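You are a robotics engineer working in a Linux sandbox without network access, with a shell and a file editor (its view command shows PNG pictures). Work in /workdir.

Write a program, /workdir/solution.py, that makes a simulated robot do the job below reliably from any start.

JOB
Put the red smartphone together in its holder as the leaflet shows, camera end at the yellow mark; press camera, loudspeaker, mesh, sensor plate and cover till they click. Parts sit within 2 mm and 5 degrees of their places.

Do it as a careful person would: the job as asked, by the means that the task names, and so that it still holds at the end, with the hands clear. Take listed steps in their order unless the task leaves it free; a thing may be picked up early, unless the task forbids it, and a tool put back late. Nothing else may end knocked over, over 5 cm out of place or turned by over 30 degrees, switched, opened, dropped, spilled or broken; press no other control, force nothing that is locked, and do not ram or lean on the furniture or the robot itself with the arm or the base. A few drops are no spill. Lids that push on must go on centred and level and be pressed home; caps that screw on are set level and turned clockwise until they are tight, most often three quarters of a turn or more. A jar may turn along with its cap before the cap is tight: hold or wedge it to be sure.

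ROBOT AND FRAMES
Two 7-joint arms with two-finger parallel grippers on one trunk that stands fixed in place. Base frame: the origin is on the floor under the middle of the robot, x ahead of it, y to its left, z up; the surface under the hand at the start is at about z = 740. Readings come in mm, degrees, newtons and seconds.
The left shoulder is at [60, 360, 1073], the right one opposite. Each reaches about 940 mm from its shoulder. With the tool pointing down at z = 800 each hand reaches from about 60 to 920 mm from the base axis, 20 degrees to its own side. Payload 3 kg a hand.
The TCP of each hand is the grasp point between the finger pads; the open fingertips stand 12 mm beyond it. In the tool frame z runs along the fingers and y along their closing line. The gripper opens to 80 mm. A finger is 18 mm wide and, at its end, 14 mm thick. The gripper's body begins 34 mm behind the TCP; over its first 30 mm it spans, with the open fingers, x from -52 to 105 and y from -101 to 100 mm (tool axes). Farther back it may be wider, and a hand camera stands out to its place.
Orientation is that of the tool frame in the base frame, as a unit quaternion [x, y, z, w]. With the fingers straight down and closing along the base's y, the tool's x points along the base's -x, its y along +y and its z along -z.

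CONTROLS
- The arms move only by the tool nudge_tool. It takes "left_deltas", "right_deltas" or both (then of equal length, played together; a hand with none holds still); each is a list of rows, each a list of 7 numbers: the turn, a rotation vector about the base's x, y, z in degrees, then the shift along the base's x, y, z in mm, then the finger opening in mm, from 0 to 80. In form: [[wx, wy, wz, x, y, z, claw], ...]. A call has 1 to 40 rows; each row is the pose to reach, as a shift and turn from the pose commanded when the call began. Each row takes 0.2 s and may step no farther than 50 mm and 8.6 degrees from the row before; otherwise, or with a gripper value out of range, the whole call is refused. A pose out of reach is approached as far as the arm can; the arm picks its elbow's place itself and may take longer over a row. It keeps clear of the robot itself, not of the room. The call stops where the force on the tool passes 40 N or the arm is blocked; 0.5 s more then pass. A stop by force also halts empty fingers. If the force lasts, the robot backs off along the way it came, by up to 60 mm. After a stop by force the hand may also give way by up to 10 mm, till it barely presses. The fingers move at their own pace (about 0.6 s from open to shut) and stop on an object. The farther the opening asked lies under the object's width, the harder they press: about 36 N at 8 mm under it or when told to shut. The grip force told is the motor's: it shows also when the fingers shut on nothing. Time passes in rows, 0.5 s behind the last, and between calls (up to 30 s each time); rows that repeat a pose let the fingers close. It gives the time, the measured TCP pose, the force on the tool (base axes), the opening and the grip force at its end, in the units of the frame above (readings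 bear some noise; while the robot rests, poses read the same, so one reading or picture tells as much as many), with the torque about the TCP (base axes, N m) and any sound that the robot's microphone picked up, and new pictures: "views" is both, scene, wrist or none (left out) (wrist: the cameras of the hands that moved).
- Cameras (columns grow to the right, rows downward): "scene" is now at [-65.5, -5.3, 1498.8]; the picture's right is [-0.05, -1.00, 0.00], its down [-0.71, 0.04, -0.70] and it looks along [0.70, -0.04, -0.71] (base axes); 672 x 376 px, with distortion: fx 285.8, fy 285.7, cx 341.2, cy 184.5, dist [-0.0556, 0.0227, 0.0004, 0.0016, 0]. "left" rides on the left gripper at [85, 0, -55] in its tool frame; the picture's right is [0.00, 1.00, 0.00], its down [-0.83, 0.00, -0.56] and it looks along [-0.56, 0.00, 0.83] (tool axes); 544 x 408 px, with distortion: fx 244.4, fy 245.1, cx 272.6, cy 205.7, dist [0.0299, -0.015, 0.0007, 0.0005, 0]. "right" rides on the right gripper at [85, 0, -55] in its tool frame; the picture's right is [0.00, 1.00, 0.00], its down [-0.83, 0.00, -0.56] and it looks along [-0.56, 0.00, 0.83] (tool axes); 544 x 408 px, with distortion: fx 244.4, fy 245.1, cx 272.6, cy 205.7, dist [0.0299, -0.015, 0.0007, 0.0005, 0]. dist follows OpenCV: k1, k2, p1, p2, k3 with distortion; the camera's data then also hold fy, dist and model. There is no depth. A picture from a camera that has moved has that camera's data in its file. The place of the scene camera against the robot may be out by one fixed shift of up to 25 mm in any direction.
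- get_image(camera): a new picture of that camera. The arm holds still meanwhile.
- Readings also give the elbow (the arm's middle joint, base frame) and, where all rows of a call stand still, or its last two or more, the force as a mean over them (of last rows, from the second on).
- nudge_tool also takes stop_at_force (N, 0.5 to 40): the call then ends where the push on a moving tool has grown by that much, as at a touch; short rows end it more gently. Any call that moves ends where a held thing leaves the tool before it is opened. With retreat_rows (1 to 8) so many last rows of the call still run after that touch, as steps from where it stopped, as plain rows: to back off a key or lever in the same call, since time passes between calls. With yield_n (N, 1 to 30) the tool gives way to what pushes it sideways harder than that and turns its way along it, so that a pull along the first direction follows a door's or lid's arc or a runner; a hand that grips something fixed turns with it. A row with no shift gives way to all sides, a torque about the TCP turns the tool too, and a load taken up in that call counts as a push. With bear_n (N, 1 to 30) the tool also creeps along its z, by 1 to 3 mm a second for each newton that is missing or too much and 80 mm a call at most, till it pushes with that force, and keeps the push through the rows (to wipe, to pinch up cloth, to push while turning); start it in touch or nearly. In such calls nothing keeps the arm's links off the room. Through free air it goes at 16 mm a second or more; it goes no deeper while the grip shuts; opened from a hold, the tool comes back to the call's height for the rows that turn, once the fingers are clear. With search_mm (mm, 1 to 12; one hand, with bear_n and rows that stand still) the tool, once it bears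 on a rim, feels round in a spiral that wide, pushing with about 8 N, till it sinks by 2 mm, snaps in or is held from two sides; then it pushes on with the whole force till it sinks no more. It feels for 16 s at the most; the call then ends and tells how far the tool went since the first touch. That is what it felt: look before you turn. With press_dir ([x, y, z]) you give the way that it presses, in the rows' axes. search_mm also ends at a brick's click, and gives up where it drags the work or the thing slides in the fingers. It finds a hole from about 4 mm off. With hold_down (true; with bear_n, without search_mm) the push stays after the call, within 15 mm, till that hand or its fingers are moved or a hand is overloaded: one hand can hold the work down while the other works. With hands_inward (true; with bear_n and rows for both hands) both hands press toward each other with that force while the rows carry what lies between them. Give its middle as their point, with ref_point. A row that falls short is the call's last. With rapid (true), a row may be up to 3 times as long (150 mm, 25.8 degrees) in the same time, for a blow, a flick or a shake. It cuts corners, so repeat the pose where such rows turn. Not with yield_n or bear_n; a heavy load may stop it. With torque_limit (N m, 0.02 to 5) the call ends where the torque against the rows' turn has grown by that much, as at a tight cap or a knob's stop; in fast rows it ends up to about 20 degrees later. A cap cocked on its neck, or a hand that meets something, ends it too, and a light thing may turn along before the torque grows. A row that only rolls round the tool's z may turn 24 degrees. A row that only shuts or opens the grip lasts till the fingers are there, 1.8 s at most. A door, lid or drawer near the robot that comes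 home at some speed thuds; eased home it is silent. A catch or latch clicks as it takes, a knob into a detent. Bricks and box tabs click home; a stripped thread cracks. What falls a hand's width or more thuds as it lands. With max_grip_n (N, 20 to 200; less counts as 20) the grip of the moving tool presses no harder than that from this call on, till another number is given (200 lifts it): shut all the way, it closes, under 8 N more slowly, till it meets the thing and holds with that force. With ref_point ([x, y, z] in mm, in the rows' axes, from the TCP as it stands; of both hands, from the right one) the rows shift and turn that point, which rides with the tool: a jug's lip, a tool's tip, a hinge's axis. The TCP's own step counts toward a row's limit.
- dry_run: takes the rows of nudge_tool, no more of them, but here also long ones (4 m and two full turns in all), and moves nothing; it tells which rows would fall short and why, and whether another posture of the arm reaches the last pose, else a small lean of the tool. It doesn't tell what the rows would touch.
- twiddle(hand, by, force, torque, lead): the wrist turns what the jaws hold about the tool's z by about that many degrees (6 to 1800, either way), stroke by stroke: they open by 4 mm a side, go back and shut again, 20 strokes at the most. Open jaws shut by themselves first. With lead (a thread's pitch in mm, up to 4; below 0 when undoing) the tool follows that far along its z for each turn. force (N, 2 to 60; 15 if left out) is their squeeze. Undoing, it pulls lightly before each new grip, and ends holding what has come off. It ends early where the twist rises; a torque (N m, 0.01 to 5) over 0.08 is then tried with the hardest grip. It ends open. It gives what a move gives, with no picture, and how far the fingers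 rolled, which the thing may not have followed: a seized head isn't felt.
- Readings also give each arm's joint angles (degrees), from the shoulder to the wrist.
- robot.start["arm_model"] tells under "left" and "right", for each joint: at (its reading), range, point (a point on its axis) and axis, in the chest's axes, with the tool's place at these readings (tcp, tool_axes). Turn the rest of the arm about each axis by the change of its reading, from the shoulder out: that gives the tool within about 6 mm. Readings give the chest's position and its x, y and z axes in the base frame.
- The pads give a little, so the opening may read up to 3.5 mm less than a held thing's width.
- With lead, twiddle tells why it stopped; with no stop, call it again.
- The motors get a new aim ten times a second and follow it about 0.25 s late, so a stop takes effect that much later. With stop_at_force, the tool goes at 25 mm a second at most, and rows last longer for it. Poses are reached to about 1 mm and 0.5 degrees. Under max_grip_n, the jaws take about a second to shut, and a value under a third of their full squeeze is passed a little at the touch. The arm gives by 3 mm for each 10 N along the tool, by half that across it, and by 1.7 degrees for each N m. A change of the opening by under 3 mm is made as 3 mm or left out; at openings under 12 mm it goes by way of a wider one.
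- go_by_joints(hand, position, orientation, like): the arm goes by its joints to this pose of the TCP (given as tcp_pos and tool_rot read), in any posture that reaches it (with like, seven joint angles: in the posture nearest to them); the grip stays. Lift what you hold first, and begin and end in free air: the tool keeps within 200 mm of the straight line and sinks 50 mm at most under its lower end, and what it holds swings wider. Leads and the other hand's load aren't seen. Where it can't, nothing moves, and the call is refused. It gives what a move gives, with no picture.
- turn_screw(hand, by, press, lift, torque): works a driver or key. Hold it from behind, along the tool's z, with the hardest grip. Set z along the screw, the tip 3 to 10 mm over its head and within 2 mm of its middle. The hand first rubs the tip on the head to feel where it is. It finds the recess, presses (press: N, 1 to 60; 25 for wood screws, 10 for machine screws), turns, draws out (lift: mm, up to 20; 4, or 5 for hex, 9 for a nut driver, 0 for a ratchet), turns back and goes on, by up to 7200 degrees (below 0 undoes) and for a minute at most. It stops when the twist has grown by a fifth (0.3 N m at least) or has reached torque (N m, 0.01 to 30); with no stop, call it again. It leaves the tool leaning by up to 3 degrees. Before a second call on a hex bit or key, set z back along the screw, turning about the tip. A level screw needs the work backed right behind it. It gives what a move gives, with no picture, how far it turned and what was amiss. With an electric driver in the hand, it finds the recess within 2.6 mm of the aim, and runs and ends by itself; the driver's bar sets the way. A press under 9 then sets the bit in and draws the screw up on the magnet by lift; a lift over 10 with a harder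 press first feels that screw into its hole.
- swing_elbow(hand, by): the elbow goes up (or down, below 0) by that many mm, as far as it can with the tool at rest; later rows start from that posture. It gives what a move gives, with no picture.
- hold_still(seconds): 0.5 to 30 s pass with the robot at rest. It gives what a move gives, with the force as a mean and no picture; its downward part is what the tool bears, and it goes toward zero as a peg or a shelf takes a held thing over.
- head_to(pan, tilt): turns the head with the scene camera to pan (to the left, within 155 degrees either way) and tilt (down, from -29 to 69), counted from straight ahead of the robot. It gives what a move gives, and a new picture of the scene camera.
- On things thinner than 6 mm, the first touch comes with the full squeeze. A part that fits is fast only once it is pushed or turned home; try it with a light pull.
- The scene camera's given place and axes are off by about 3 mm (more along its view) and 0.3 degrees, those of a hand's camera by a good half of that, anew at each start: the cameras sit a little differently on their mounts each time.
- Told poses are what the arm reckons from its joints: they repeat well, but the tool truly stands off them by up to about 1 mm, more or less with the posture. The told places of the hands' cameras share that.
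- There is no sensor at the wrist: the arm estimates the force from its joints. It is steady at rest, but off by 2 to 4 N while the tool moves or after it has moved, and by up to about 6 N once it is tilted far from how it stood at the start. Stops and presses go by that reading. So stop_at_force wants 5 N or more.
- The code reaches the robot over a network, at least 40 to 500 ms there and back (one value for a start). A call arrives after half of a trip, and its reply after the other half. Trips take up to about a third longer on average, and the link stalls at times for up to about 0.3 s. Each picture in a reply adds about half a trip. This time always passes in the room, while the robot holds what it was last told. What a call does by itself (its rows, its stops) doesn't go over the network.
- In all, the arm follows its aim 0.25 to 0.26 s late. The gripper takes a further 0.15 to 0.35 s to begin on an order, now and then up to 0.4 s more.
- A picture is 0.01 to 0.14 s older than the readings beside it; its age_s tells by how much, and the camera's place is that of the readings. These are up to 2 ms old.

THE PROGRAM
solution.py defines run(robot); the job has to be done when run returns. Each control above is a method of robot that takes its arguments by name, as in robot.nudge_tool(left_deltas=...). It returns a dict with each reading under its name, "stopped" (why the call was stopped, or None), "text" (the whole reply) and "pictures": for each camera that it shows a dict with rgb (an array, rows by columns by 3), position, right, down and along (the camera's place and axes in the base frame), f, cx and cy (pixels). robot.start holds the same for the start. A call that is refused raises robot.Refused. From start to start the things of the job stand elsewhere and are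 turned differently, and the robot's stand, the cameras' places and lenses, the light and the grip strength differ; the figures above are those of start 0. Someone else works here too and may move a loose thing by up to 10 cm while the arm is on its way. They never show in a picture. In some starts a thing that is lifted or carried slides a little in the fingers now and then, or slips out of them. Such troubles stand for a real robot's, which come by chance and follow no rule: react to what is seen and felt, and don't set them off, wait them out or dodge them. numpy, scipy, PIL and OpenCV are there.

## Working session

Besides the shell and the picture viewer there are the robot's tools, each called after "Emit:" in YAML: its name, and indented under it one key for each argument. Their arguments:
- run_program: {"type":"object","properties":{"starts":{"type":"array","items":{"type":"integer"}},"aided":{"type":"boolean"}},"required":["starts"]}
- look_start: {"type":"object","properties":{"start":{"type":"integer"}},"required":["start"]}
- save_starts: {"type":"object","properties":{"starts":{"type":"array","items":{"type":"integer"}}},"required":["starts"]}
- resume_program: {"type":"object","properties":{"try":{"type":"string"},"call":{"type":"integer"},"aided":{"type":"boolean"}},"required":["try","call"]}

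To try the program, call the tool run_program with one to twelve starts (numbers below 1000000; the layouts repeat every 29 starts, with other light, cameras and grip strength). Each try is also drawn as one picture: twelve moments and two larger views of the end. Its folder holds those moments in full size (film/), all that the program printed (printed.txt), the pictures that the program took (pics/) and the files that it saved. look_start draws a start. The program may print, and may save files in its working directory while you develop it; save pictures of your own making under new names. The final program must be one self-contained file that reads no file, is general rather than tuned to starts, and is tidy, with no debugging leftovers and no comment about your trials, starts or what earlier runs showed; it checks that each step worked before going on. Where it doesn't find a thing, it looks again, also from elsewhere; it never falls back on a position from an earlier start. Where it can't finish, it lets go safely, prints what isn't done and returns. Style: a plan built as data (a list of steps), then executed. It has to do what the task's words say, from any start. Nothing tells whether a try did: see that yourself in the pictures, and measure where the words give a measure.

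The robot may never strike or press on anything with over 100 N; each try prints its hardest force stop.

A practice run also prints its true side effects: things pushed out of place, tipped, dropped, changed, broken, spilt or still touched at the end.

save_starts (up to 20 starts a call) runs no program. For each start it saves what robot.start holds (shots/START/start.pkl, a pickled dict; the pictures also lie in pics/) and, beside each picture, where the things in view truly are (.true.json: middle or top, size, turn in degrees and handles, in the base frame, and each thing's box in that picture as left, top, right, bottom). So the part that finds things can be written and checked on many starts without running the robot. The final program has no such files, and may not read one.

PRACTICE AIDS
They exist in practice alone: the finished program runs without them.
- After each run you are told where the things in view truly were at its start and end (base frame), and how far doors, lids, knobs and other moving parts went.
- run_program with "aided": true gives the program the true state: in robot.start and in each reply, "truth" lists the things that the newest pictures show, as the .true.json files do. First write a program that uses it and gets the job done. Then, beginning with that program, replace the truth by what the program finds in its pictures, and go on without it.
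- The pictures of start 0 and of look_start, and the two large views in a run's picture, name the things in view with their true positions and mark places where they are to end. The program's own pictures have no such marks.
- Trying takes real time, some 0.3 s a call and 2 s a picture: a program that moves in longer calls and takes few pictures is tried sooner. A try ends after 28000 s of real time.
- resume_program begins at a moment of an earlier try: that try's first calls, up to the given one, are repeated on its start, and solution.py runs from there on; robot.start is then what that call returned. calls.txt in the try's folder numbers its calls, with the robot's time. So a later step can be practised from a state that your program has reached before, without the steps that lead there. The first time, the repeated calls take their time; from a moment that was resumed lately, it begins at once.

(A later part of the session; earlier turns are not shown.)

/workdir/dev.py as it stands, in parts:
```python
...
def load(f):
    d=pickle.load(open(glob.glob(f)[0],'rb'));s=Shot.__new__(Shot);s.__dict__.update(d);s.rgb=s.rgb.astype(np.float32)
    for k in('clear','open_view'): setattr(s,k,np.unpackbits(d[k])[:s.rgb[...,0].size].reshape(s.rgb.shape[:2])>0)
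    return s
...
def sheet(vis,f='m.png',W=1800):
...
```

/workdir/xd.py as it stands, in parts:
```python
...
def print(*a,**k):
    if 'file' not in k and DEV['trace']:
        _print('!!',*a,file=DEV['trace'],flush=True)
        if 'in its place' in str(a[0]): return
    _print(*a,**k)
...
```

```bash
cd /workdir && cat > t3.py <<'E'
import glob,re,numpy as np
G={};H={}
for f in sorted(glob.glob('runs/0[23][0-9]*/trace.txt')):
    if f<'runs/027':continue
    part=None;th=None;direct=False
    for l in open(f):
        if '=====' in l: part=l.split('===== ')[1].split(' real')[0]
        if (m:=re.search(r' gap ([\d.]+)',l)): gap=float(m.group(1));first=True
        if (m:=re.search(r'true-held \[(.*?)\] tilt (\d+) exp ([\d.]+)',l)): th=(np.array(m.group(1).split(),float),abs(int(m.group(2))-float(m.group(3))))
        if (m:=re.search(r'  held \[(.*?)\] (-?[\d.]+)',l)) and th:
            bad=th[1]>12 or np.abs(th[0]).max()>5
            H.setdefault((part,bad,first),[]).append(float(m.group(2)))
            if first: G.setdefault((part,bad),[]).append(gap)
            first=False
for k,v in sorted(G.items()): print(k,len(v),'gap',np.percentile(v,[0,5,50,95,100]).round(1))
for k,v in sorted(H.items()): print(k,len(v),'score',np.percentile(v,[0,2,10,50,100]).round(2))
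E
python t3.py
```

```text
('battery', np.False_) 58 gap [50.3 50.3 50.5 50.6 51.4]
('battery', np.True_) 1 gap [50.4 50.4 50.4 50.4 50.4]
('camera', np.False_) 57 gap [11.7 11.8 11.9 12.1 12.2]
('cover', np.False_) 65 gap [57.  57.  57.1 57.3 57.6]
('cover', np.True_) 3 gap [57.2 57.2 57.4 57.4 57.4]
('earpiece', np.False_) 56 gap [11.8 11.8 11.9 12.  12.1]
('frame', np.False_) 60 gap [55.6 57.  57.2 57.3 57.4]
('loudspeaker', np.False_) 54 gap [17.1 17.2 17.3 17.4 17.5]
('main board', np.False_) 53 gap [46.4 46.5 46.9 47.3 48.5]
('main board', np.True_) 1 gap [46.5 46.5 46.5 46.5 46.5]
('mesh', np.False_) 56 gap [4.8 4.9 5.  5.1 5.2]
('mesh', True) 1 gap [1.9 1.9 1.9 1.9 1.9]
('motor', np.False_) 61 gap [11.7 11.8 11.9 12.  12.1]
('port board', np.False_) 68 gap [16.8 16.8 17.  17.4 17.6]
('sensor plate', np.False_) 61 gap [50.3 50.5 50.8 50.9 50.9]
('battery', np.False_, False) 44 score [0.18 0.2  0.29 0.52 0.64]
('battery', np.False_, True) 58 score [0.13 0.15 0.26 0.48 0.62]
('battery', np.True_, False) 1 score [0.09 0.09 0.09 0.09 0.09]
('battery', np.True_, True) 1 score [0.23 0.23 0.23 0.23 0.23]
('camera', np.False_, False) 46 score [0.51 0.51 0.57 0.75 0.81]
('camera', np.False_, True) 57 score [0.26 0.37 0.63 0.71 0.79]
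('cover', np.False_, False) 42 score [-0.07  0.26  0.46  0.54  0.77]
('cover', np.False_, True) 65 score [0.13 0.26 0.41 0.52 0.66]
('cover', np.True_, False) 1 score [0.22 0.22 0.22 0.22 0.22]
('cover', np.True_, True) 3 score [0.07 0.07 0.08 0.14 0.15]
('earpiece', np.False_, False) 44 score [0.53 0.56 0.67 0.76 0.85]
('earpiece', np.False_, True) 56 score [-0.04  0.54  0.64  0.75  0.89]
('frame', np.False_, False) 42 score [0.68 0.69 0.73 0.78 0.84]
('frame', np.False_, True) 60 score [0.59 0.6  0.62 0.68 0.74]
('loudspeaker', np.False_, False) 45 score [0.39 0.41 0.45 0.57 0.79]
('loudspeaker', np.False_, True) 54 score [0.55 0.55 0.56 0.66 0.84]
('main board', np.False_, False) 39 score [0.04 0.09 0.34 0.55 0.67]
('main board', np.False_, True) 53 score [0.1  0.12 0.23 0.44 0.59]
('main board', True, False) 1 score [0.3 0.3 0.3 0.3 0.3]
('main board', np.True_, True) 1 score [0.49 0.49 0.49 0.49 0.49]
('mesh', np.False_, False) 42 score [-1.2  -0.79 -0.24  0.07  0.23]
('mesh', np.False_, True) 56 score [-0.57 -0.38 -0.18  0.06  0.42]
('mesh', True, False) 1 score [-0.37 -0.37 -0.37 -0.37 -0.37]
('mesh', True, True) 1 score [-0.48 -0.48 -0.48 -0.48 -0.48]
('motor', np.False_, False) 44 score [0.31 0.4  0.45 0.55 0.74]
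('motor', np.False_, True) 61 score [0.14 0.25 0.41 0.6  0.8 ]
('port board', np.False_, False) 57 score [0.41 0.44 0.54 0.65 0.75]
('port board', np.False_, True) 68 score [0.31 0.36 0.52 0.62 0.73]
('sensor plate', np.False_, False) 45 score [0.49 0.51 0.65 0.75 0.88]
('sensor plate', np.False_, True) 61 score [0.28 0.47 0.61 0.71 0.81]
```

```bash
cd /workdir && grep -n "stopped\|force" runs/037_start135/log.txt | grep -v "left the tool" | grep "stopped" | sed 's/  */ /g' | cut -c1-330 | head -20; grep -n "out of reach" runs/037_start135/log.txt | sed 's/  */ /g'| cut -c1-400
```

```text
44:#44 nudge_tool right t=132.2 real=109/1.0 (13, array([ 0. , -0. , 0. , -32.45, -1.9 , 0. , 0. ])) {'bear_n': 6, 'press_dir': [0, 0, -1]} at [734.5, 44.1, 765.5] F [0.2, 0.0, 0.2] w 9.9 0.0 right joints allow a turn about the tool's z of: [90.0, -250.0] | stops so far: 1, the hardest at 40 N | stopped in row 7 (right hand): th
53:#53 nudge_tool right t=168.3 real=135/1.0 (13, array([ 0. , 0. , 0. , -29.1 , 14.47, 0. , 0. ])) {'bear_n': 6, 'press_dir': [0, 0, -1]} at [736.9, 47.2, 765.0] F [-0.4, -0.6, 1.3] w 0.0 0.0 right joints allow a turn about the tool's z of: [90.0, -250.0] | stops so far: 2, the hardest at 40 N | stopped in row 6 (right hand): t
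108:#108 nudge_tool right t=345.4 real=267/1.1 (7, array([ 0. , -0. , 0. , -0. , -0. , -12.29, 0. ])) {'stop_at_force': 6} at [576.1, -61.0, 755.3] F [-0.3, 0.4, -1.5] w 11.9 18.1 right joints allow a turn about the tool's z of: [300.0, -80.0] | stops so far: 2, the hardest at 40 N | stopped in row 7 (right hand): the force on t
154:#154 nudge_tool right t=457.4 real=339/0.9 (6, array([ 0. , 0. , -0. , 0. , -0. , -11.23, 0. ])) {'stop_at_force': 6} at [569.0, -60.3, 754.7] F [-0.1, 0.5, 0.8] w 4.4 22.2 right joints allow a turn about the tool's z of: [120.0, -280.0] | stops so far: 2, the hardest at 40 N | stopped in row 6 (right hand): the force on the
185:#185 nudge_tool left t=562.9 real=422/1.1 (5, array([0., 0., 0., 0., 0., 0., 0.])) {'max_grip_n': 20, 'views': 'wrist'} at [571.6, -61.4, 752.8] F [1.0, 0.8, 0.7] w 5.1 0.1 left joints allow a turn about the tool's z of: [280.0, -110.0] | stops so far: 3, the hardest at 40 N | stopped in row 1 (left hand): the force on the t
189:#189 nudge_tool left t=573.8 real=429/1.1 (5, array([-0. , -0. , 0. , -0. , 0. , -8.72, 0. ])) {'stop_at_force': 6} at [573.1, -60.9, 755.0] F [0.3, 2.0, -1.1] w 4.4 20.5 left joints allow a turn about the tool's z of: [100.0, -290.0] | stops so far: 3, the hardest at 40 N | stopped in row 5 (left hand): the force on the too
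218:#218 nudge_tool left t=626.6 real=462/0.7 (5, array([ 0., 0., -0., 0., 0., 0., 0.])) {'max_grip_n': 20, 'views': 'wrist'} at [571.9, -58.4, 753.1] F [1.7, -1.1, -1.0] w 15.4 0.0 left joints allow a turn about the tool's z of: [100.0, -290.0] | stops so far: 4, the hardest at 40 N | stopped in row 1 (left hand): the force on 
252:#252 nudge_tool left t=716.8 real=539/1.3 (5, array([ 0. , 0. , 0. , 0. , -0. , -8.49, 0. ])) {'stop_at_force': 6} at [573.1, -60.4, 753.3] F [0.7, 2.3, -1.8] w 4.4 17.8 left joints allow a turn about the tool's z of: [100.0, -290.0] | stops so far: 4, the hardest at 40 N | stopped in row 5 (left hand): the force on the tool
275:#275 nudge_tool left t=777.2 real=593/0.9 (5, array([0., 0., 0., 0., 0., 0., 0.])) {'max_grip_n': 20, 'views': 'wrist'} at [569.7, -60.8, 752.9] F [1.7, 0.7, 0.4] w 13.2 0.0 left joints allow a turn about the tool's z of: [190.0, -200.0] | stops so far: 5, the hardest at 40 N | stopped in row 1 (left hand): the force on the 
278:#278 nudge_tool left t=786.1 real=599/1.1 (7, array([ 0. , 0. , 0. , 0. , -0. , -13.17, 0. ])) {'stop_at_force': 6} at [564.7, -60.2, 755.9] F [0.2, 1.3, -0.7] w 12.1 20.3 left joints allow a turn about the tool's z of: [150.0, -290.0] | stops so far: 5, the hardest at 40 N | stopped in row 6 (left hand): the force on the to
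334:#334 nudge_tool right t=924.5 real=686/0.9 (6, array([ 0. , 0. , -0. , 0. , -0. , -11.19, 0. ])) {'stop_at_force': 6} at [576.3, -89.9, 754.9] F [0.0, -0.7, -0.4] w 9.5 18.6 right joints allow a turn about the tool's z of: [310.0, -90.0] | stops so far: 5, the hardest at 40 N | stopped in row 6 (right hand): the force on the
516:#516 nudge_tool right t=1372.1 real=991/1.0 (6, array([ -0. , 0. , 0. , 0. , 0. , -11.86, 0. ])) {'stop_at_force': 6} at [598.0, -30.1, 755.6] F [-0.8, -1.2, 0.4] w 57.2 21.1 right joints allow a turn about the tool's z of: [210.0, -180.0] | stops so far: 5, the hardest at 40 N | stopped in row 6 (right hand): the force on t
62:#62 nudge_tool right t=207.2 real=167/1.2 (13, array([ 0. , -0. , 0. , -2.06, 32.44, 0. , 0. ])) {'bear_n': 6, 'press_dir': [0, 0, -1]} at [733.8, 69.9, 757.9] F [0.4, -1.2, 4.7] w 0.0 28.2 right hand out of reach, approached as far as the arm can: row 11 (row 11: the arm is stretched; short by 1.0 mm and 0.0 degrees) | right joints allow a turn about the tool's z of: [0.0, 0.0] | stops so far:
```

```bash
cd /workdir && F='s/  */ /g; s/\.0\([],]\)/\1/g; s/\. / /g; s/\.\]/]/g'; sed -n '1,/earpiece: in its/p' runs/037_start135/trace.txt | sed -n '/===== camera/,$p' | grep -v "spot\|phone\|sighted\|turned\|change" | sed "$F" | cut -c1-150 | awk '/\[s[0-9]+\]/{t=$0;sub(/.*\] \(/,"(",t);next} /both/{print $0, "T", t; next} /above|lead/{next} {print}' | head -70; sed -n '43,45p;183,186p;216,219p' runs/037_start135/log.txt | sed "$F" | sed 's/[a-z]* joints allow[^|]*//' | cut -c1-420
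```

```text
#87 ===== camera real 217
#90 both 0 [ 741.83 -158.1 750.8 -0.26 -0.72 -85.32] 0.69 lift [0.15 0.03] T ([742, -157, 753], -85, 0, [750, 757])
#93 at grip right [ 6.7 -0 2 0 0 180 ] 0 27 8 [ 0.14 -0.06 0.1 0.18 0.32 0.06]
#94 gap 11.9
#94 true-held [ 1.09 -0.21 -0.21] tilt 0 exp 0.2
#94 held [-0 0.03 0.5 -0 -0.74 0 ] 0.75
#96 DROP at [798.7, -22.4, 777.9]
!! camera: the right arm stopped in row 0: the held thing left the tool; trying again
#102 both 0 [ 797.83 -13.38 756.5 -15.28 2.48 -108.15] 0.76 lift [0.52 1.69] T ([798, -13, 760], -108, 16, [755, 766])
#104 at grip right [ 0 0 4.53 0 -15 180 ] 0 18 None [-0.54 0.55 0.29 -0.01 -0.2 0.07]
#105 gap 11.9
#106 aside [573.05 -61.1 739.91 0 0 0.2 ]
#112 both 0 [574.23 -61.08 740.48 -0.35 -0.64 0.03] 0.74 lift [0.13 0.04] T ([574, -61, 743], 0, 0, [740, 747])
#115 at grip right [ 6.7 0 2 0 0 180 ] 10 30 8 [-0.16 0.39 -0.22 -0.11 0.01 0.15]
#116 gap 11.9
#116 true-held [0.17 0.13 0.3 ] tilt 1 exp 0.2
#116 held [-0.01 0.1 0.61 0 0.6 0 ] 0.68
#118 true-held [ 0.55 -0.28 -0.39] tilt 8 exp 7.9
#118 held [-0 -0.04 -0.04 -0 0.09 0 ] 0.78
#123 placed None [ 0.24 0.18 1.63 -0.13 -0.22 -0.1 ]
#127 both 0 [799.66 -17.23 756.47 0.39 -0 -90.53] 0.82 lift [0 0.04] T ([800, -17, 760], -90, 0, [756, 763])
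#127 SITS? [ 0.08 0.05 1.33 0.39 -0 -0.3 ] proud 1.37
#130 pressed 22 : snap
sto [ 1.43 1.23 -0.59 0.27 -0.17 0.07]
!! camera: in its place
#133 ===== earpiece real 297
#135 both 0 [ 687.18 -248.45 750.01 0.66 -0.3 -78.64] 0.89 lift [0.03 0.07] T ([687, -248, 752], -78, 0, [750, 755])
#137 at grip right [ 0 0 2.2 0 0 180 ] 0 27 6 [ 0.64 -0.31 -0.29 -0.02 -0.16 0.24]
#138 gap 11.9
#138 true-held [ 0.38 -0.16 0.39] tilt 1 exp 0.1
#138 held [-0 -0.05 0.19 -0 -0.22 0 ] 0.87
#140 DROP at [798.1, -38.4, 788.3]
!! earpiece: the right arm stopped in row 0: the held thing left the tool; trying again
#146 both 90 [ 777.76 -103.56 739.66 0.32 -0.3 -165.46] 0.75 lift [0.01 0.04] T ([778, -103, 746], 173, 90, [740, 751])
#148 held up [-0.08 0.87 -2.83 0.07 -0.09 0.16] 8.273868725382814
#149 at grip right [ 0 3.36 0.3 0 0 -90 ] 0 19 None [-0.08 0.87 -2.83 0.07 -0.09 0.16]
#150 gap 4.4
#152 aside [572.37 -60.4 740.01 0 0 89.98]
#160 both 90 [572.95 -58.34 739.81 4.18 10.36 -89.72] 0.4 lift [0.45 0.46] T ([572, -60, 746], 91, 90, [740, 751])
#176 both 90 [572.01 -61.07 740 -0.31 3.63 90.37] 0.5 lift [0.16 0.03] T ([572, -60, 746], 91, 90, [740, 751])
#184 at grip left [ 0 0 0.3 0 0 -90 ] 0 19 None [ 0.24 -0.12 -0.49 -0.23 -0.11 -0.07]
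#185 gap 5.1
#186 aside [572.11 -60.21 739.93 0 0 -90.21]
#193 both 90 [572.98 -57.53 741.35 7.33 13.55 -88.94] 0.55 lift [0.59 0.79] T ([570, -61, 746], -90, 90, [740, 751])
#198 at grip left [ 0 -0 0.3 0 0 -90 ] 0 19 None [-0.13 -0.37 0.05 -0 -0.23 0.08]
#199 gap 4.4
#200 aside [572.11 -60.21 739.93 0 0 -90.21]
#206 both 90 [571.73 -58.02 739.76 7.05 11.66 -89.46] 0.53 lift [0.51 0.77] T ([570, -61, 746], -90, 90, [740, 751])
#217 at grip left [ 0 -0 0.3 0 0 -90 ] 0 19 None [-0.18 -0.09 -1.04 0 -0.23 0.17]
#218 gap 15.4
!! earpiece: the fingers closed to 15.4 mm on it; trying again
#223 both 90 [571.36 -60.34 740.88 0.46 1.34 -89.44] 0.47 lift [0.06 0.05] T ([570, -61, 746], -90, 90, [740, 751])
#225 at grip left [ 0 -0 1.08 0 -5 -90 ] 0 19 None [ 0.49 -0.28 0.07 0.02 0.04 -0.13]
#226 gap 4.4
#227 aside [572.11 -60.21 739.93 0 0 -90.21]
#233 both 90 [574.51 -58.18 741.07 8.01 12.89 -88.89] 0.57 lift [0.56 0.87] T ([572, -61, 746], -90, 90, [740, 751])
#235 at grip left [ 0 0 0.3 0 0 -90 ] 0 19 None [ 0.09 -0.4 0.27 0.11 -0 -0.03]
#236 gap 4.4
#237 aside [572.11 -60.21 739.93 0 0 -90.21]
#243 both 90 [571.76 -59.58 740.37 -6.88 -0.86 90.37] 0.49 lift [0.04 0.77] T ([570, -61, 746], -89, 90, [740, 751])
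#247 at grip left [ 0 0 0.3 0 0 -90 ] 0 19 None [ 0.56 -0.08 -0.33 0 0 -0.14]
#248 gap 4.4
#249 aside [572.11 -60.21 739.93 0 0 -90.21]
#256 both 90 [575.89 -56.98 741.43 5.61 16.29 -88.56] 0.45 lift [0.7 0.6] T ([573, -61, 746], 90, 90, [740, 751])
#259 at grip left [ 0 -0 0.3 0 0 -90 ] 0 19 None [-0.02 0.1 -0.07 -0.34 0.12 0.3 ]
#260 gap 4.4
#261 aside [572.11 -60.21 739.93 0 0 -90.21]
#270 both 90 [570.16 -60.4 740.37 -0.56 -0.68 90.42] 0.5 lift [0.03 0.06] T ([570, -61, 746], 90, 90, [740, 751])
#274 at grip left [ 0 0 0.3 0 0 180 ] 0 18 0 [-0.72 0.05 -0.23 -0.08 0.08 0.25]
#275 gap 13.2
#43 nudge_tool right t=130.2 real=108/0.5 (2, array([ 0 , -0 , 0 , 0.06, 0.03, -7.08, 0 ])) {} at [738, 43.9, 768.2] F [0.6, -0.9, -0.6] w 0.0 25.2 
#44 nudge_tool right t=132.2 real=109/1.0 (13, array([ 0 , -0 , 0 , -32.45, -1.9 , 0 , 0 ])) {'bear_n': 6, 'press_dir': [0, 0, -1]} at [734.5, 44.1, 765.5] F [0.2, 0, 0.2] w 9.9 0.0 | stops so far: 1, the hardest at 40 N | stopped in row 7 (right hand): the force on the tool passed its limit at 40 N (the readings are from after the stop); the commanded pose is now the measured one
#45 nudge_tool right t=133.3 real=109/0.6 (3, array([-0., -0., -0., 0., 0., 15., 0])) {} at [735.1, 43.4, 779.4] F [-0.4, 0.1, -0.2] w 0.0 0.1 | stops so far: 1, the hardest at 40 N
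#183 nudge_tool left t=560.2 real=420/0.5 (3, array([ 0 , 0 , 0 , 0.04, -0.03, -0.15, 19 ])) {'stop_at_force': 12} at [571.8, -61, 752.9] F [-0.9, 1.4, 1.1] w 18.7 0.1 | stops so far: 2, the hardest at 40 N
#184 nudge_tool left t=561.5 real=421/0.6 (3, array([ 0 , 0 , 0 , 0.06, -0.03, -0.15, 19 ])) {'stop_at_force': 12} at [571.8, -61, 752.8] F [-1.7, 2.2, 3] w 18.7 0.1 | stops so far: 2, the hardest at 40 N
#185 nudge_tool left t=562.9 real=422/1.1 (5, array([0., 0., 0., 0., 0., 0., 0])) {'max_grip_n': 20, 'views': 'wrist'} at [571.6, -61.4, 752.8] F [1, 0.8, 0.7] w 5.1 0.1 | stops so far: 3, the hardest at 40 N | stopped in row 1 (left hand): the force on the tool passed its limit at 40 N (the readings are from after the stop); the commanded pose is now the measured one
#186 nudge_tool left t=564.7 real=423/0.9 (3, array([ 0., 0., -0., 0., 0., 6., 0])) {} at [571.7, -61.4, 759] F [0.8, 1.2, -2.5] w 4.4 20.6 | stops so far: 3, the hardest at 40 N
#216 nudge_tool left t=624.2 real=461/0.5 (3, array([ 0 , 0 , -0 , 0.04, 0.02, -0.26, 19 ])) {'stop_at_force': 12} at [571.5, -58.1, 753.1] F [-0.3, 2, 7.7] w 20.5 0.1 | stops so far: 3, the hardest at 40 N
#217 nudge_tool left t=625.4 real=461/0.4 (3, array([ 0 , 0 , -0 , 0.04, 0.02, -0.26, 19 ])) {'stop_at_force': 12} at [571.5, -58.1, 753.1] F [-0.3, 1.9, 7.6] w 20.5 0.7 | stops so far: 3, the hardest at 40 N
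#218 nudge_tool left t=626.6 real=462/0.7 (5, array([ 0., 0., -0., 0., 0., 0., 0])) {'max_grip_n': 20, 'views': 'wrist'} at [571.9, -58.4, 753.1] F [1.7, -1.1, -1] w 15.4 0.0 | stops so far: 4, the hardest at 40 N | stopped in row 1 (left hand): the force on the tool passed its limit at 40 N (the readings are from after the stop); the commanded pose is now the measured one
#219 nudge_tool left t=628.8 real=463/0.7 (5, array([-0 , -0 , 0 , 0 , 0 , 0 , 25.4])) {} at [571.9, -58.4, 753.1] F [1.6, -1.2, -1.8] w 25.3 0.0 | stops so far: 4, the hardest at 40 N
```

```bash
cd /workdir && cat > k.sh <<'E'
#!/bin/bash
# k.sh run part lines : compact story of one part
F='s/  */ /g; s/\.0\([],]\)/\1/g; s/\. / /g; s/\.\]/]/g'
sed -n "/===== $2/,/!! $2: in its/p" runs/$1/trace.txt | grep -v "spot\|phone\|sighted\|turned\|change\|true-held" | sed "$F" | cut -c1-150 | awk -v A="$4" '/\[s[0-9]+\]/{t=$0;sub(/^[^ ]* /,"",t);next} /both/{print $0, t; next} /above/{if(A)print $0,t;next} /lead/{next} {print}' | head -$3
E
chmod +x k.sh; ./k.sh 037_start152 camera 60 1; echo; ./k.sh 037_start148 "sensor plate" 50
```

```text
#74 ===== camera real 126
#76 above right 0 [ 738.41 -151.09 750.21 0.97 -1.11 -86.38] 0.81 [s030] ([739, -151, 753], -86, 0, [750, 757])
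#77 both 0 [ 738.46 -151.16 750.45 0.81 -0.7 -86.37] 0.72 lift [0.15 0.09] [s031] ([739, -151, 753], -86, 0, [750, 757])
#79 at grip right [ 6.7 0 2 0 0 180 ] 0 27 6 [-0.34 0.1 0.15 -0.16 0.01 0.23]
#80 gap 11.9
#80 held [-0 -0.06 -0.17 0 -0.14 0 ] 0.77
#82 DROP at [790.1, -43.5, 788.5]
!! camera: the right arm stopped in row 0: the held thing left the tool; trying again
#85 above right None None 0 [s033] ([751, -105, 746], 0, 90, [740, 753])
#96 above right None None 0 [s042] ([751, -105, 746], 0, 90, [740, 753])
#97 above right None None 0 [s043] ([751, -105, 746], 0, 90, [740, 753])
#98 above right None None 0 [s044] ([751, -105, 746], 0, 90, [740, 753])
#99 above right 180 [752.19 -19.03 737.75 -0.71 0.97 179.68] 0.05 [s045] ([751, -105, 746], 0, 90, [740, 753])
#100 above right None None 0 [s046] ([751, -105, 746], 0, 90, [740, 753])
#101 above right None None 0 [s047] ([751, -105, 746], 0, 90, [740, 753])
#102 above right None None 0 [s048] ([751, -105, 746], 0, 90, [740, 753])
#113 above right None None 0 [s057] ([751, -105, 746], 0, 90, [740, 753])
#115 above left 180 [664.28 280.15 748.05 8.59 1.99 82.08] 0.51 [s058] ([751, -105, 746], 0, 90, [740, 753])
#116 above left 90 [661.83 308.97 750.76 20.15 -16.71 -0.5 ] 0.36 [s059] ([751, -105, 746], 0, 90, [740, 753])
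#118 above left 90 [664.24 278.98 771.62 9.34 19.61 88.94] 0.48 [s060] ([751, -105, 746], 0, 90, [740, 753])
#119 both 90 [659.51 272.33 754.2 10.44 12.99 87.2 ] 0.39 lift [0.49 2.1 ] [s061] ([751, -105, 746], 0, 90, [740, 753])
#122 at grip left [ 0 -0 0.3 0 0 180 ] 0 38 0 [-0.13 -0.04 -0.31 0.04 0.28 -0.06]
#123 gap 0.0
!! camera: the fingers closed to 0.0 mm on it; trying again
#126 above left 90 [654.03 272.25 759.66 9.89 15.92 89.24] 0.45 [s062] ([751, -105, 746], 0, 90, [740, 753])
#127 both 90 [650.7 266.51 742 -1.28 -17.57 -90.95] 0.15 lift [0.66 0.25] [s063] ([751, -105, 746], 0, 90, [740, 753])
#137 above right None None 0 [s072] ([751, -105, 746], 0, 90, [740, 753])
#138 above right None None 0 [s073] ([751, -105, 746], 0, 90, [740, 753])
#139 above right None None 0 [s074] ([751, -105, 746], 0, 90, [740, 753])
#140 above right None None 0 [s075] ([751, -105, 746], 0, 90, [740, 753])
#141 above right 180 [ 720.96 -18.88 737.9 6.97 -6.72 -179.69] 0.04 [s076] ([751, -105, 746], 0, 90, [740, 753])
#142 above right None None 0 [s077] ([751, -105, 746], 0, 90, [740, 753])
#143 above right None None 0 [s078] ([751, -105, 746], 0, 90, [740, 753])
#154 above right 180 [ 750.11 -103.34 742.66 3.5 0.4 94.02] 0.13 [s087] ([751, -105, 746], 0, 90, [740, 753])
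#156 above left 0 [735.74 290.74 759.23 -13.91 -3.69 176.95] 0.22 [s088] ([751, -105, 746], 0, 90, [740, 753])
#157 above left 90 [790.45 313.92 759.46 35.26 3.79 174.69] 0.17 [s089] ([751, -105, 746], 0, 90, [740, 753])
#159 above right None None 0 [s090] ([751, -105, 746], 0, 90, [740, 753])
#161 above left 90 [649.59 287.34 742.39 -22.53 11.53 25.03] 0.03 [s091] ([751, -105, 746], 0, 90, [740, 753])
#163 above right None None 0 [s092] ([751, -105, 746], 0, 90, [740, 753])
#164 above right None None 0 [s093] ([751, -105, 746], 0, 90, [740, 753])
#174 above left 90 [648.06 425.74 775.8 12 -0.77 19.31] 0.33 [s102] ([751, -105, 746], 0, 90, [740, 753])
#175 above left None None 0 [s103] ([751, -105, 746], 0, 90, [740, 753])
#176 both 90 [ 653.83 405.63 761.04 6.23 -5.77 -162.85] 0.16 lift [0.22 1.29] [s104] ([751, -105, 746], 0, 90, [740, 753])
#177 above left 90 [ 742.02 403.38 755.15 23.68 5.29 -173.01] 0.38 [s105] ([751, -105, 746], 0, 90, [740, 753])
#178 above left 180 [ 806.87 339.78 737.68 13.1 -0.22 -128.59] 0.13 [s106] ([751, -105, 746], 0, 90, [740, 753])
#179 both 90 [740.06 402.8 748.64 -3.37 0.57 0.59] 0.09 lift [0.02 0.7 ] [s107] ([751, -105, 746], 0, 90, [740, 753])
#180 above left 0 [ 722.36 302.93 766.46 -14.02 2.24 -176.8 ] 0.22 [s108] ([751, -105, 746], 0, 90, [740, 753])
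#181 above left 180 [549.44 290.17 755.16 9.8 1.12 79.68] 0.58 [s109] ([751, -105, 746], 0, 90, [740, 753])
#182 above left 90 [558.51 269.05 758.79 -10.77 19.1 89.52] 0.36 [s110] ([751, -105, 746], 0, 90, [740, 753])
#183 above left 90 [557.97 265.18 745.14 -8.14 12.72 90.37] 0.33 [s111] ([751, -105, 746], 0, 90, [740, 753])
#184 both 90 [558.98 267.94 748.36 15.44 -5.13 -86.83] -0.18 lift [0.2 3.15] [s112] ([751, -105, 746], 0, 90, [740, 753])
#185 above left 90 [653.94 281.83 763.53 0.06 -17.85 -90.22] 0.46 [s113] ([751, -105, 746], 0, 90, [740, 753])
#187 above left 90 [679.91 271.28 747.57 -0.49 -12.83 0 ] 0.43 [s114] ([751, -105, 746], 0, 90, [740, 753])
#189 above left 90 [697.44 264.53 759.89 0.89 4.08 89.91] 0.26 [s115] ([751, -105, 746], 0, 90, [740, 753])
#190 both 90 [672.91 268.88 761.59 0.62 0.36 179.71] -0.31 lift [0.01 0.13] [s116] ([751, -105, 746], 0, 90, [740, 753])
#191 above left 90 [567.39 282.83 763.77 7.75 18.17 88.04] 0.38 [s117] ([751, -105, 746], 0, 90, [740, 753])
#192 above left 90 [547.83 272.15 756.13 3.69 -14.31 -89.8 ] 0.47 [s118] ([751, -105, 746], 0, 90, [740, 753])
#194 above left 90 [589.13 258.96 764.43 -7.61 -5.75 89.76] 0.28 [s119] ([751, -105, 746], 0, 90, [740, 753])
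#195 both 90 [544.22 269.92 749.99 5.5 12.38 88.72] 0.28 lift [0.47 1.11] [s120] ([751, -105, 746], 0, 90, [740, 753])
#197 above right None None 0 [s121] ([751, -105, 746], 0, 90, [740, 753])

#198 ===== sensor plate real 274
#200 both 0 [ 717.12 -148.41 749.69 -0.34 -0 -92.67] 0.78 lift [0 0.06] [s079] ([716, -149, 750], -93, 0, [748, 753])
#204 at grip left [ -0 0 0.57 0 -15 90 ] 0 65 0 [ 0.12 -0.04 -0.17 0.07 -0.16 -0.36]
#205 gap 50.8
#205 held [-0.06 0 0.5 -0.18 -0 0 ] 0.53
#207 DROP at [739.1, -60.6, 786.6]
!! sensor plate: the left arm stopped in row 0: the held thing left the tool; trying again
#212 both 0 [ 727.53 -117.9 748.95 0.78 -8.24 -89.74] 0.85 lift [3.68 0.15] [s082] ([727, -118, 749], -90, 8, [743, 755])
#215 at grip right [ -0 0 -0.78 0 10 180 ] 0 36 None [-0.06 0.1 0.15 0.03 -0.23 -0.01]
#216 gap 20.9
#217 aside [622.8 130.93 742.47 0 0 -90.02]
#224 both 0 [623.19 131.57 743.42 -1.57 2.6 -90.54] 0.78 lift [1.17 0.3 ] [s084] ([623, 131, 744], -90, 3, [740, 748])
#226 held up [-0.87 0.57 -8.66 0.88 0.12 0.53] 0.0
!! sensor plate: the fingers did not get down beside it; trying again
#231 both 0 [623.19 131.63 743.36 1.7 3.9 -90.23] 0.82 lift [1.75 0.33] [s086] ([623, 131, 744], -90, 3, [740, 748])
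#233 held up [ 1.04 -0.68 -8.87 -1.15 -0.33 -0.18] 0.0
!! sensor plate: the fingers did not get down beside it; trying again
#240 both 0 [623.26 131.66 743.33 2.08 4.11 -90.11] 0.8 lift [1.84 0.4 ] [s089] ([623, 131, 744], -90, 3, [740, 748])
#243 held up [-0.7 0.64 -9.06 1.25 0.52 -0.09] 0.0
!! sensor plate: the fingers did not get down beside it; trying again
#249 both 0 [623.13 131.6 743.02 1.7 3.98 -90.25] 0.82 lift [1.78 0.33] [s092] ([623, 131, 744], -90, 3, [740, 748])
#252 held up [-1.5 0.13 -9.25 0.75 -0.07 0.06] 0.0
!! sensor plate: the fingers did not get down beside it; trying again
#257 both 0 [623.17 131.68 743.15 1.35 4.24 -90.24] 0.79 lift [1.9 0.26] [s094] ([623, 131, 744], -90, 3, [740, 748])
#259 held up [ 0.41 -0.39 -8.58 -1.15 -0.18 0.28] 0.0
!! sensor plate: the fingers did not get down beside it; trying again
#263 both 0 [623.33 131.72 743.16 1.68 3.85 -89.93] 0.78 lift [1.72 0.32] [s096] ([623, 131, 744], -90, 3, [740, 748])
#274 at grip left [ -0.06 0 0.48 0 5 -90 ] 0 65 0 [ 0.05 -0.08 -0.63 0.05 0.07 0.08]
#275 gap 50.8
#275 held [ 0.01 0 0.94 0.6 -0 -0 ] 0.68
#277 held [ 0.02 0 -0.2 0.92 0 0 ] 0.77
#285 placed None [-0.27 -0.3 1.26 0.03 0.33 0.31]
#290 both 0 [780.02 71.7 760.46 -0.98 0.2 -89.6 ] 0.73 lift [0.09 0.19] [s100] ([780, 71, 761], -90, 0, [758, 763])
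#290 SITS? [-0.67 0.11 1.38 -0.98 0.19 0.21] proud 1.66
#293 pressed 22 : snap [ 1.48 -0.95 -0.23 -0.57 -0.46 0.27]
!! sensor plate: in its place
```

```bash
cd /workdir && cat > vs.py <<'E'
from dev import *
T=[]
for a in sys.argv[2:]:
    s=load(f'runs/{sys.argv[1] if ":" not in a else a.split(":")[0]}/s{int(a.split(":")[-1]):03d}_*');im=(255*np.clip(s.rgb/255,0,1)**.7).astype(np.uint8)[::-1,::-1].copy()
    cv2.putText(im,a,(3,14),0,.5,(255,255,0),1,cv2.LINE_AA);T.append(im)
sheet(T,W=1650)
E
python vs.py 037_start152 037_start148:83 037_start148:84 037_start148:96 33 37 87; grep -n "sighted cover" runs/037_start148/trace.txt;  sed -n "/===== camera/,/FAILED/p" runs/037_start152/trace.txt | grep "change\|sighted camera" | head -24 | cut -c1-70 | paste - - -
```

```text
24:#17   sighted cover [599.  48.  88.] 0.83
#94   change [ 753. -102.  745.] 5.02	#94   change [778.  -5. 757.] 3.37	#94   change [712. -62. 757.] 2.65
#94   change [749.  -1. 757.] 1.92	#94   change [725.  -1. 757.] 1.76	#94   change [782. -62. 757.] 1.33
#111   change [ 741. -103.  745.] 9.95	#111   change [689. 309. 745.] 7.5	#111   change [796. 309. 745.] 6.83
#111   change [734. -60. 757.] 6.1	#111   change [734.  12. 757.] 4.88	#111   change [630. 281. 745.] 4.24
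#111   change [651. 305. 745.] 3.63	#111   change [612.  14. 745.] 3.07	#111   change [768. 157. 745.] 2.91
#111   change [713.  -2. 757.] 2.45	#111   change [755. -65. 757.] 1.87	#111   change [683. -18. 757.] 1.81
#136   change [ 753. -102.  745.] 4.5	#136   change [774.  -4. 757.] 3.88	#136   change [708.  -2. 757.] 2.84
#136   change [709. -62. 757.] 2.81	#136   change [749.  -2. 757.] 2.58	#136   change [757. -65. 757.] 1.73
```

View /workdir/m.png

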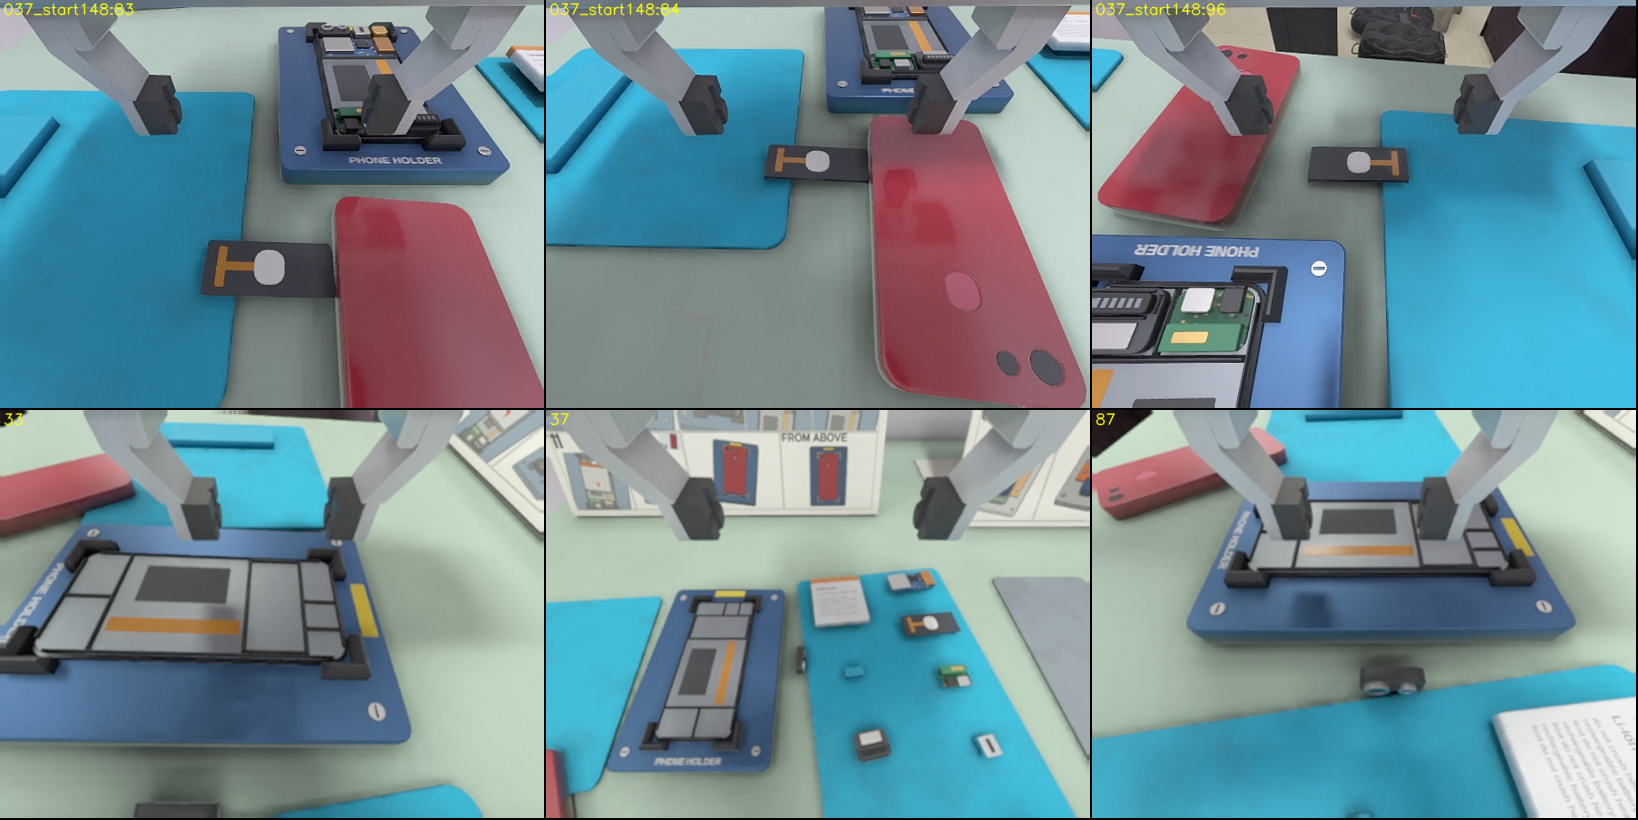

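```bash
cd /workdir && cat src/b2_spot.py; sed -n "/===== camera/,/FAILED/p" runs/037_start152/trace.txt | grep -A14 "s042\]" | cut -c1-120 | head -20;  sed -n "/===== camera/,/FAILED/p" runs/037_start152/trace.txt | grep -A14 "s087\]" | cut -c1-120 | head -16; ./k.sh 037_start148 cover 3; python vs.py 037_start148 20 40 50 60 70 78
```

```text
Lead = namedtuple('Lead', 'pose score shot')


def spot(views, model, height, span, detail=1, count=3):
    """The level poses at which the model, seen from above, best matches the pictures; the best first.

    Each view is a shot and the place round which to search it, as far as span.
    """
    scale = detail * min(1.0, 15 / np.sqrt(model.size[0] * model.size[1]) + 0.1)
    margin = max(4.0, 3 / scale)
    half = int((np.hypot(*model.size[:2]) / 2 + margin) * scale) + 2
    size = fft.next_fast_len(2 * int(span * scale + half), real=True)
    images, seen, to_base = map(np.array, zip(*(
        shot.from_above((*centre[:2], height + model.size[2]), size, scale) for shot, centre in views)))
    images = np.moveaxis(images, 3, 0) * seen
    colours, power, seen = (fft.rfft2(field.astype(np.float32)) for field in (images, (images ** 2).sum(axis=0), seen))

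    def mask(kernel):
        return fft.rfft2(kernel.astype(np.float32), (size, size)).conj()[..., None, :, :]

    def sums(spectrum):
        return fft.irfft2(spectrum, (size, size))[..., :size - 2 * half, :size - 2 * half]

    best, best_yaw = np.zeros((2, len(views), size - 2 * half, size - 2 * half), np.float32)
    for yaw in range(0, 180 if model.symmetric else 360, 10 // detail):
        view = np.array([[scale, 0, 0, half], [0, -scale, 0, half], [0, 0, 0, 1]]) @ level((0, 0, 0), yaw)
        shares, rest = draw(project_faces(view, model), (0, 0, 2 * half + 1, 2 * half + 1), 0.8)
        window = grown((rest < 0.5).astype(np.uint8), int(margin * scale))
        drawn = sum(np.multiply.outer(COLOURS[name], share) for name, share in shares.items())
        # Within the window the picture is taken as gain * drawn + rest * ground, with any colour for the ground.
        whole = mask(window)
        area, total = np.maximum(sums(seen * whole), 1), sums(power * whole)
        ground, ground_area = sums(colours * mask(window * rest)), np.maximum(sums(seen * mask(window * rest ** 2)), 1)
        shared = sums(seen * mask(window * rest * drawn))
        match = sums((colours * mask(window * drawn)).sum(axis=0)) - (shared * ground).sum(axis=0) / ground_area
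        strength = sums(seen * mask(window * (drawn ** 2).sum(axis=0))) - (shared ** 2).sum(axis=0) / ground_area
        gain = np.clip(match / np.maximum(strength, 1), 0.7, 2.2)
        misfit = total - (ground ** 2).sum(axis=0) / ground_area - 2 * gain * match + gain ** 2 * strength
        contrast = total - (sums(colours * whole) ** 2).sum(axis=0) / area
        in_view = np.clip(2.5 * area / int(window.sum()) - 1.5, 0, 1)
        score = in_view * (contrast - misfit) / (np.abs(contrast) + GRAIN * area)
        best_yaw[score > best] = yaw
        best = np.maximum(best, score)
    found = []
    for ((shot, _), scores, yaws, plane), _ in product(zip(views, best, best_yaw, to_base), range(count)):
        row, column = map(int, np.unravel_index(scores.argmax(), scores.shape))
        place = (plane @ (column + half, row + half, 1))[:2]
        found.append(Lead(level((*place, height), yaws[row, column]), float(scores[row, column]), shot))
        cv2.circle(scores, (column, row), half, 0, -1)
    return sorted(found, key=lambda lead: -lead.score)


def difference(one, other):
    """A change of colour counts fully; one of brightness, which may be a shadow's, counts little."""
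    lights = [rgb.mean(axis=2) + 20 for rgb in (one, other)]
    hue = np.linalg.norm(one / lights[0][..., None] - other / lights[1][..., None], axis=2)
    return np.minimum(hue + 0.3 * np.abs(np.log(lights[0] / lights[1])), 0.5)


def surprises(shot, earlier, things, height, count=3):
    """Places in a level plane that look neither as in an earlier picture, nor like bare ground or a known thing."""
    image = blurred(shot.rgb, 0.8)
    size = image.shape[1::-1]
    now, then = (one.matrix(move((0, 0, height)))[:, [0, 1, 3]] for one in (shot, earlier))
    as_before = cv2.warpPerspective(blurred(earlier.rgb, 0.8), now @ inv(then), size)
    seen = shot.clear * (cv2.warpPerspective(earlier.clear.astype(np.float32), now @ inv(then), size) > 0.99)
    as_drawn = cv2.medianBlur(np.clip(image, 0, 255).astype(np.uint8), 41).astype(np.float32)
    for model, pose in things:
        shares, rest = draw(faces(shot, model, pose), (0, 0, *size))
        as_drawn = as_drawn * rest[..., None] + sum(
            share[..., None] * np.median(image[share >= 0.8 * share.max()], axis=0) for share in shares.values())
    odd = cv2.erode(np.minimum(difference(image, as_before), difference(image, as_drawn)) * seen, None)
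    clutter = difference(as_before, blurred(as_before, 4))
    odd = blurred(odd, 3) / (0.03 + blurred(clutter, 6))
    found = []
    for _ in range(count):
        row, column = map(int, np.unravel_index(odd.argmax(), odd.shape))
        place = inv(now) @ (column, row, 1)
        found.append(Fit(move((*place[:2] / place[2], height)), float(odd[row, column])))
        cv2.circle(odd, (column, row), 25, 0, -1)
    return found
#96    [s042] ([751.0, -105.0, 746.0], 0.0, 90, [740.0, 753.0])
#96   spot 0 [753.99 -99.62 744.79  -6.32  -2.4  -80.41] -2.16
#96   spot 0 [729.86 -79.49 755.41  20.1  -22.54 -14.54] -6.44
#96   spot 0 [729.12 -79.27 755.12 -12.72  18.37 168.87] -7.7
#96   spot 180 [ 750.52 -104.45  744.07   -7.56   -1.21   93.12] -0.03
#96   spot 180 [ 751.03 -107.13  750.54   19.54   -6.26  -93.49] -0.13
#96   spot 90 [ 777.7  -127.97  747.42    7.26   -1.24    8.04] -0.61
#96   spot 90 [ 772.64 -130.35  753.04   -2.22  -12.5  -174.03] -1.12
#96   spot 0 [ 700.74  -61.8   749.     17.29  -15.9  -147.06] -2.5
#96   spot 0 [698.06 -57.43 745.25 -13.83   7.35  23.86] -2.13
#96   spot 0 [745.14 -61.54 749.65  26.67  -1.02 177.03] -2.6
#96   spot 0 [745.67 -58.5  746.27 -25.93  -0.68  -2.36] -2.52
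#96   spot 180 [812.87 -51.45 739.86  11.78  22.13 106.81] -0.23
#96   spot 180 [812.56 -51.84 740.28 -11.85 -22.76 -73.28] -0.29
#96   spot 180 [697.01 -56.59 744.37  10.33  11.51 118.38] -0.81
#154    [s087] ([751.0, -105.0, 746.0], 0.0, 90, [740.0, 753.0])
#154   spot 0 [ 741.85 -104.14  745.03    1.01   -7.42  -94.46] -1.6
#154   spot 0 [718.   -81.75 755.88  17.78 -23.63 -13.59] -4.86
#154   spot 0 [ 714.84  -77.36  748.91  -10.33    6.03 -171.43] -6.52
#154   spot 180 [ 750.11 -103.34  742.66    3.5     0.4    94.02] 0.15
#154   spot 180 [ 749.88 -104.11  744.35   -4.41   -4.34  -85.79] 0.12
#154   spot 90 [ 748.6  -108.19  745.08   -2.17   -9.44  -88.67] -0.64
#154   spot 90 [ 748.02 -108.68  745.24    5.3     9.75   94.78] -0.06
#154   spot 0 [ 701.71  -63.12  750.39   17.92  -13.34 -150.48] -1.3
#154   spot 0 [699.61 -58.68 746.94 -11.92   6.37  21.29] -1.01
#154   spot 0 [734.63 -59.52 747.99 -22.74  -1.25  -1.61] -0.9
#154   spot 0 [ 733.76  -63.37  752.1    23.17   -6.27 -177.23] -0.89
#154   spot 180 [ 688.92  -58.92  745.35   14.14   -7.6  -105.38] -0.5
#154   spot 180 [682.47 -50.64 735.93  -7.03   7.89  78.86] -0.5
#154   spot 180 [ 794.4   -60.8   749.97   13.28   -9.17 -124.46] -0.99
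#311 ===== cover real 445
#313 both 0 [596.69 55.61 739.71 -0.1 0.58 82.09] 0.73 lift [0.29 0.11] [s108] ([596, 55, 745], 82, 0, [740, 750])
#315 at grip left [ -0 0 4.2 0 0 -90 ] 0 72 0 [-0.16 -0.03 -0.09 -0.1 -0.24 -0.46]
```

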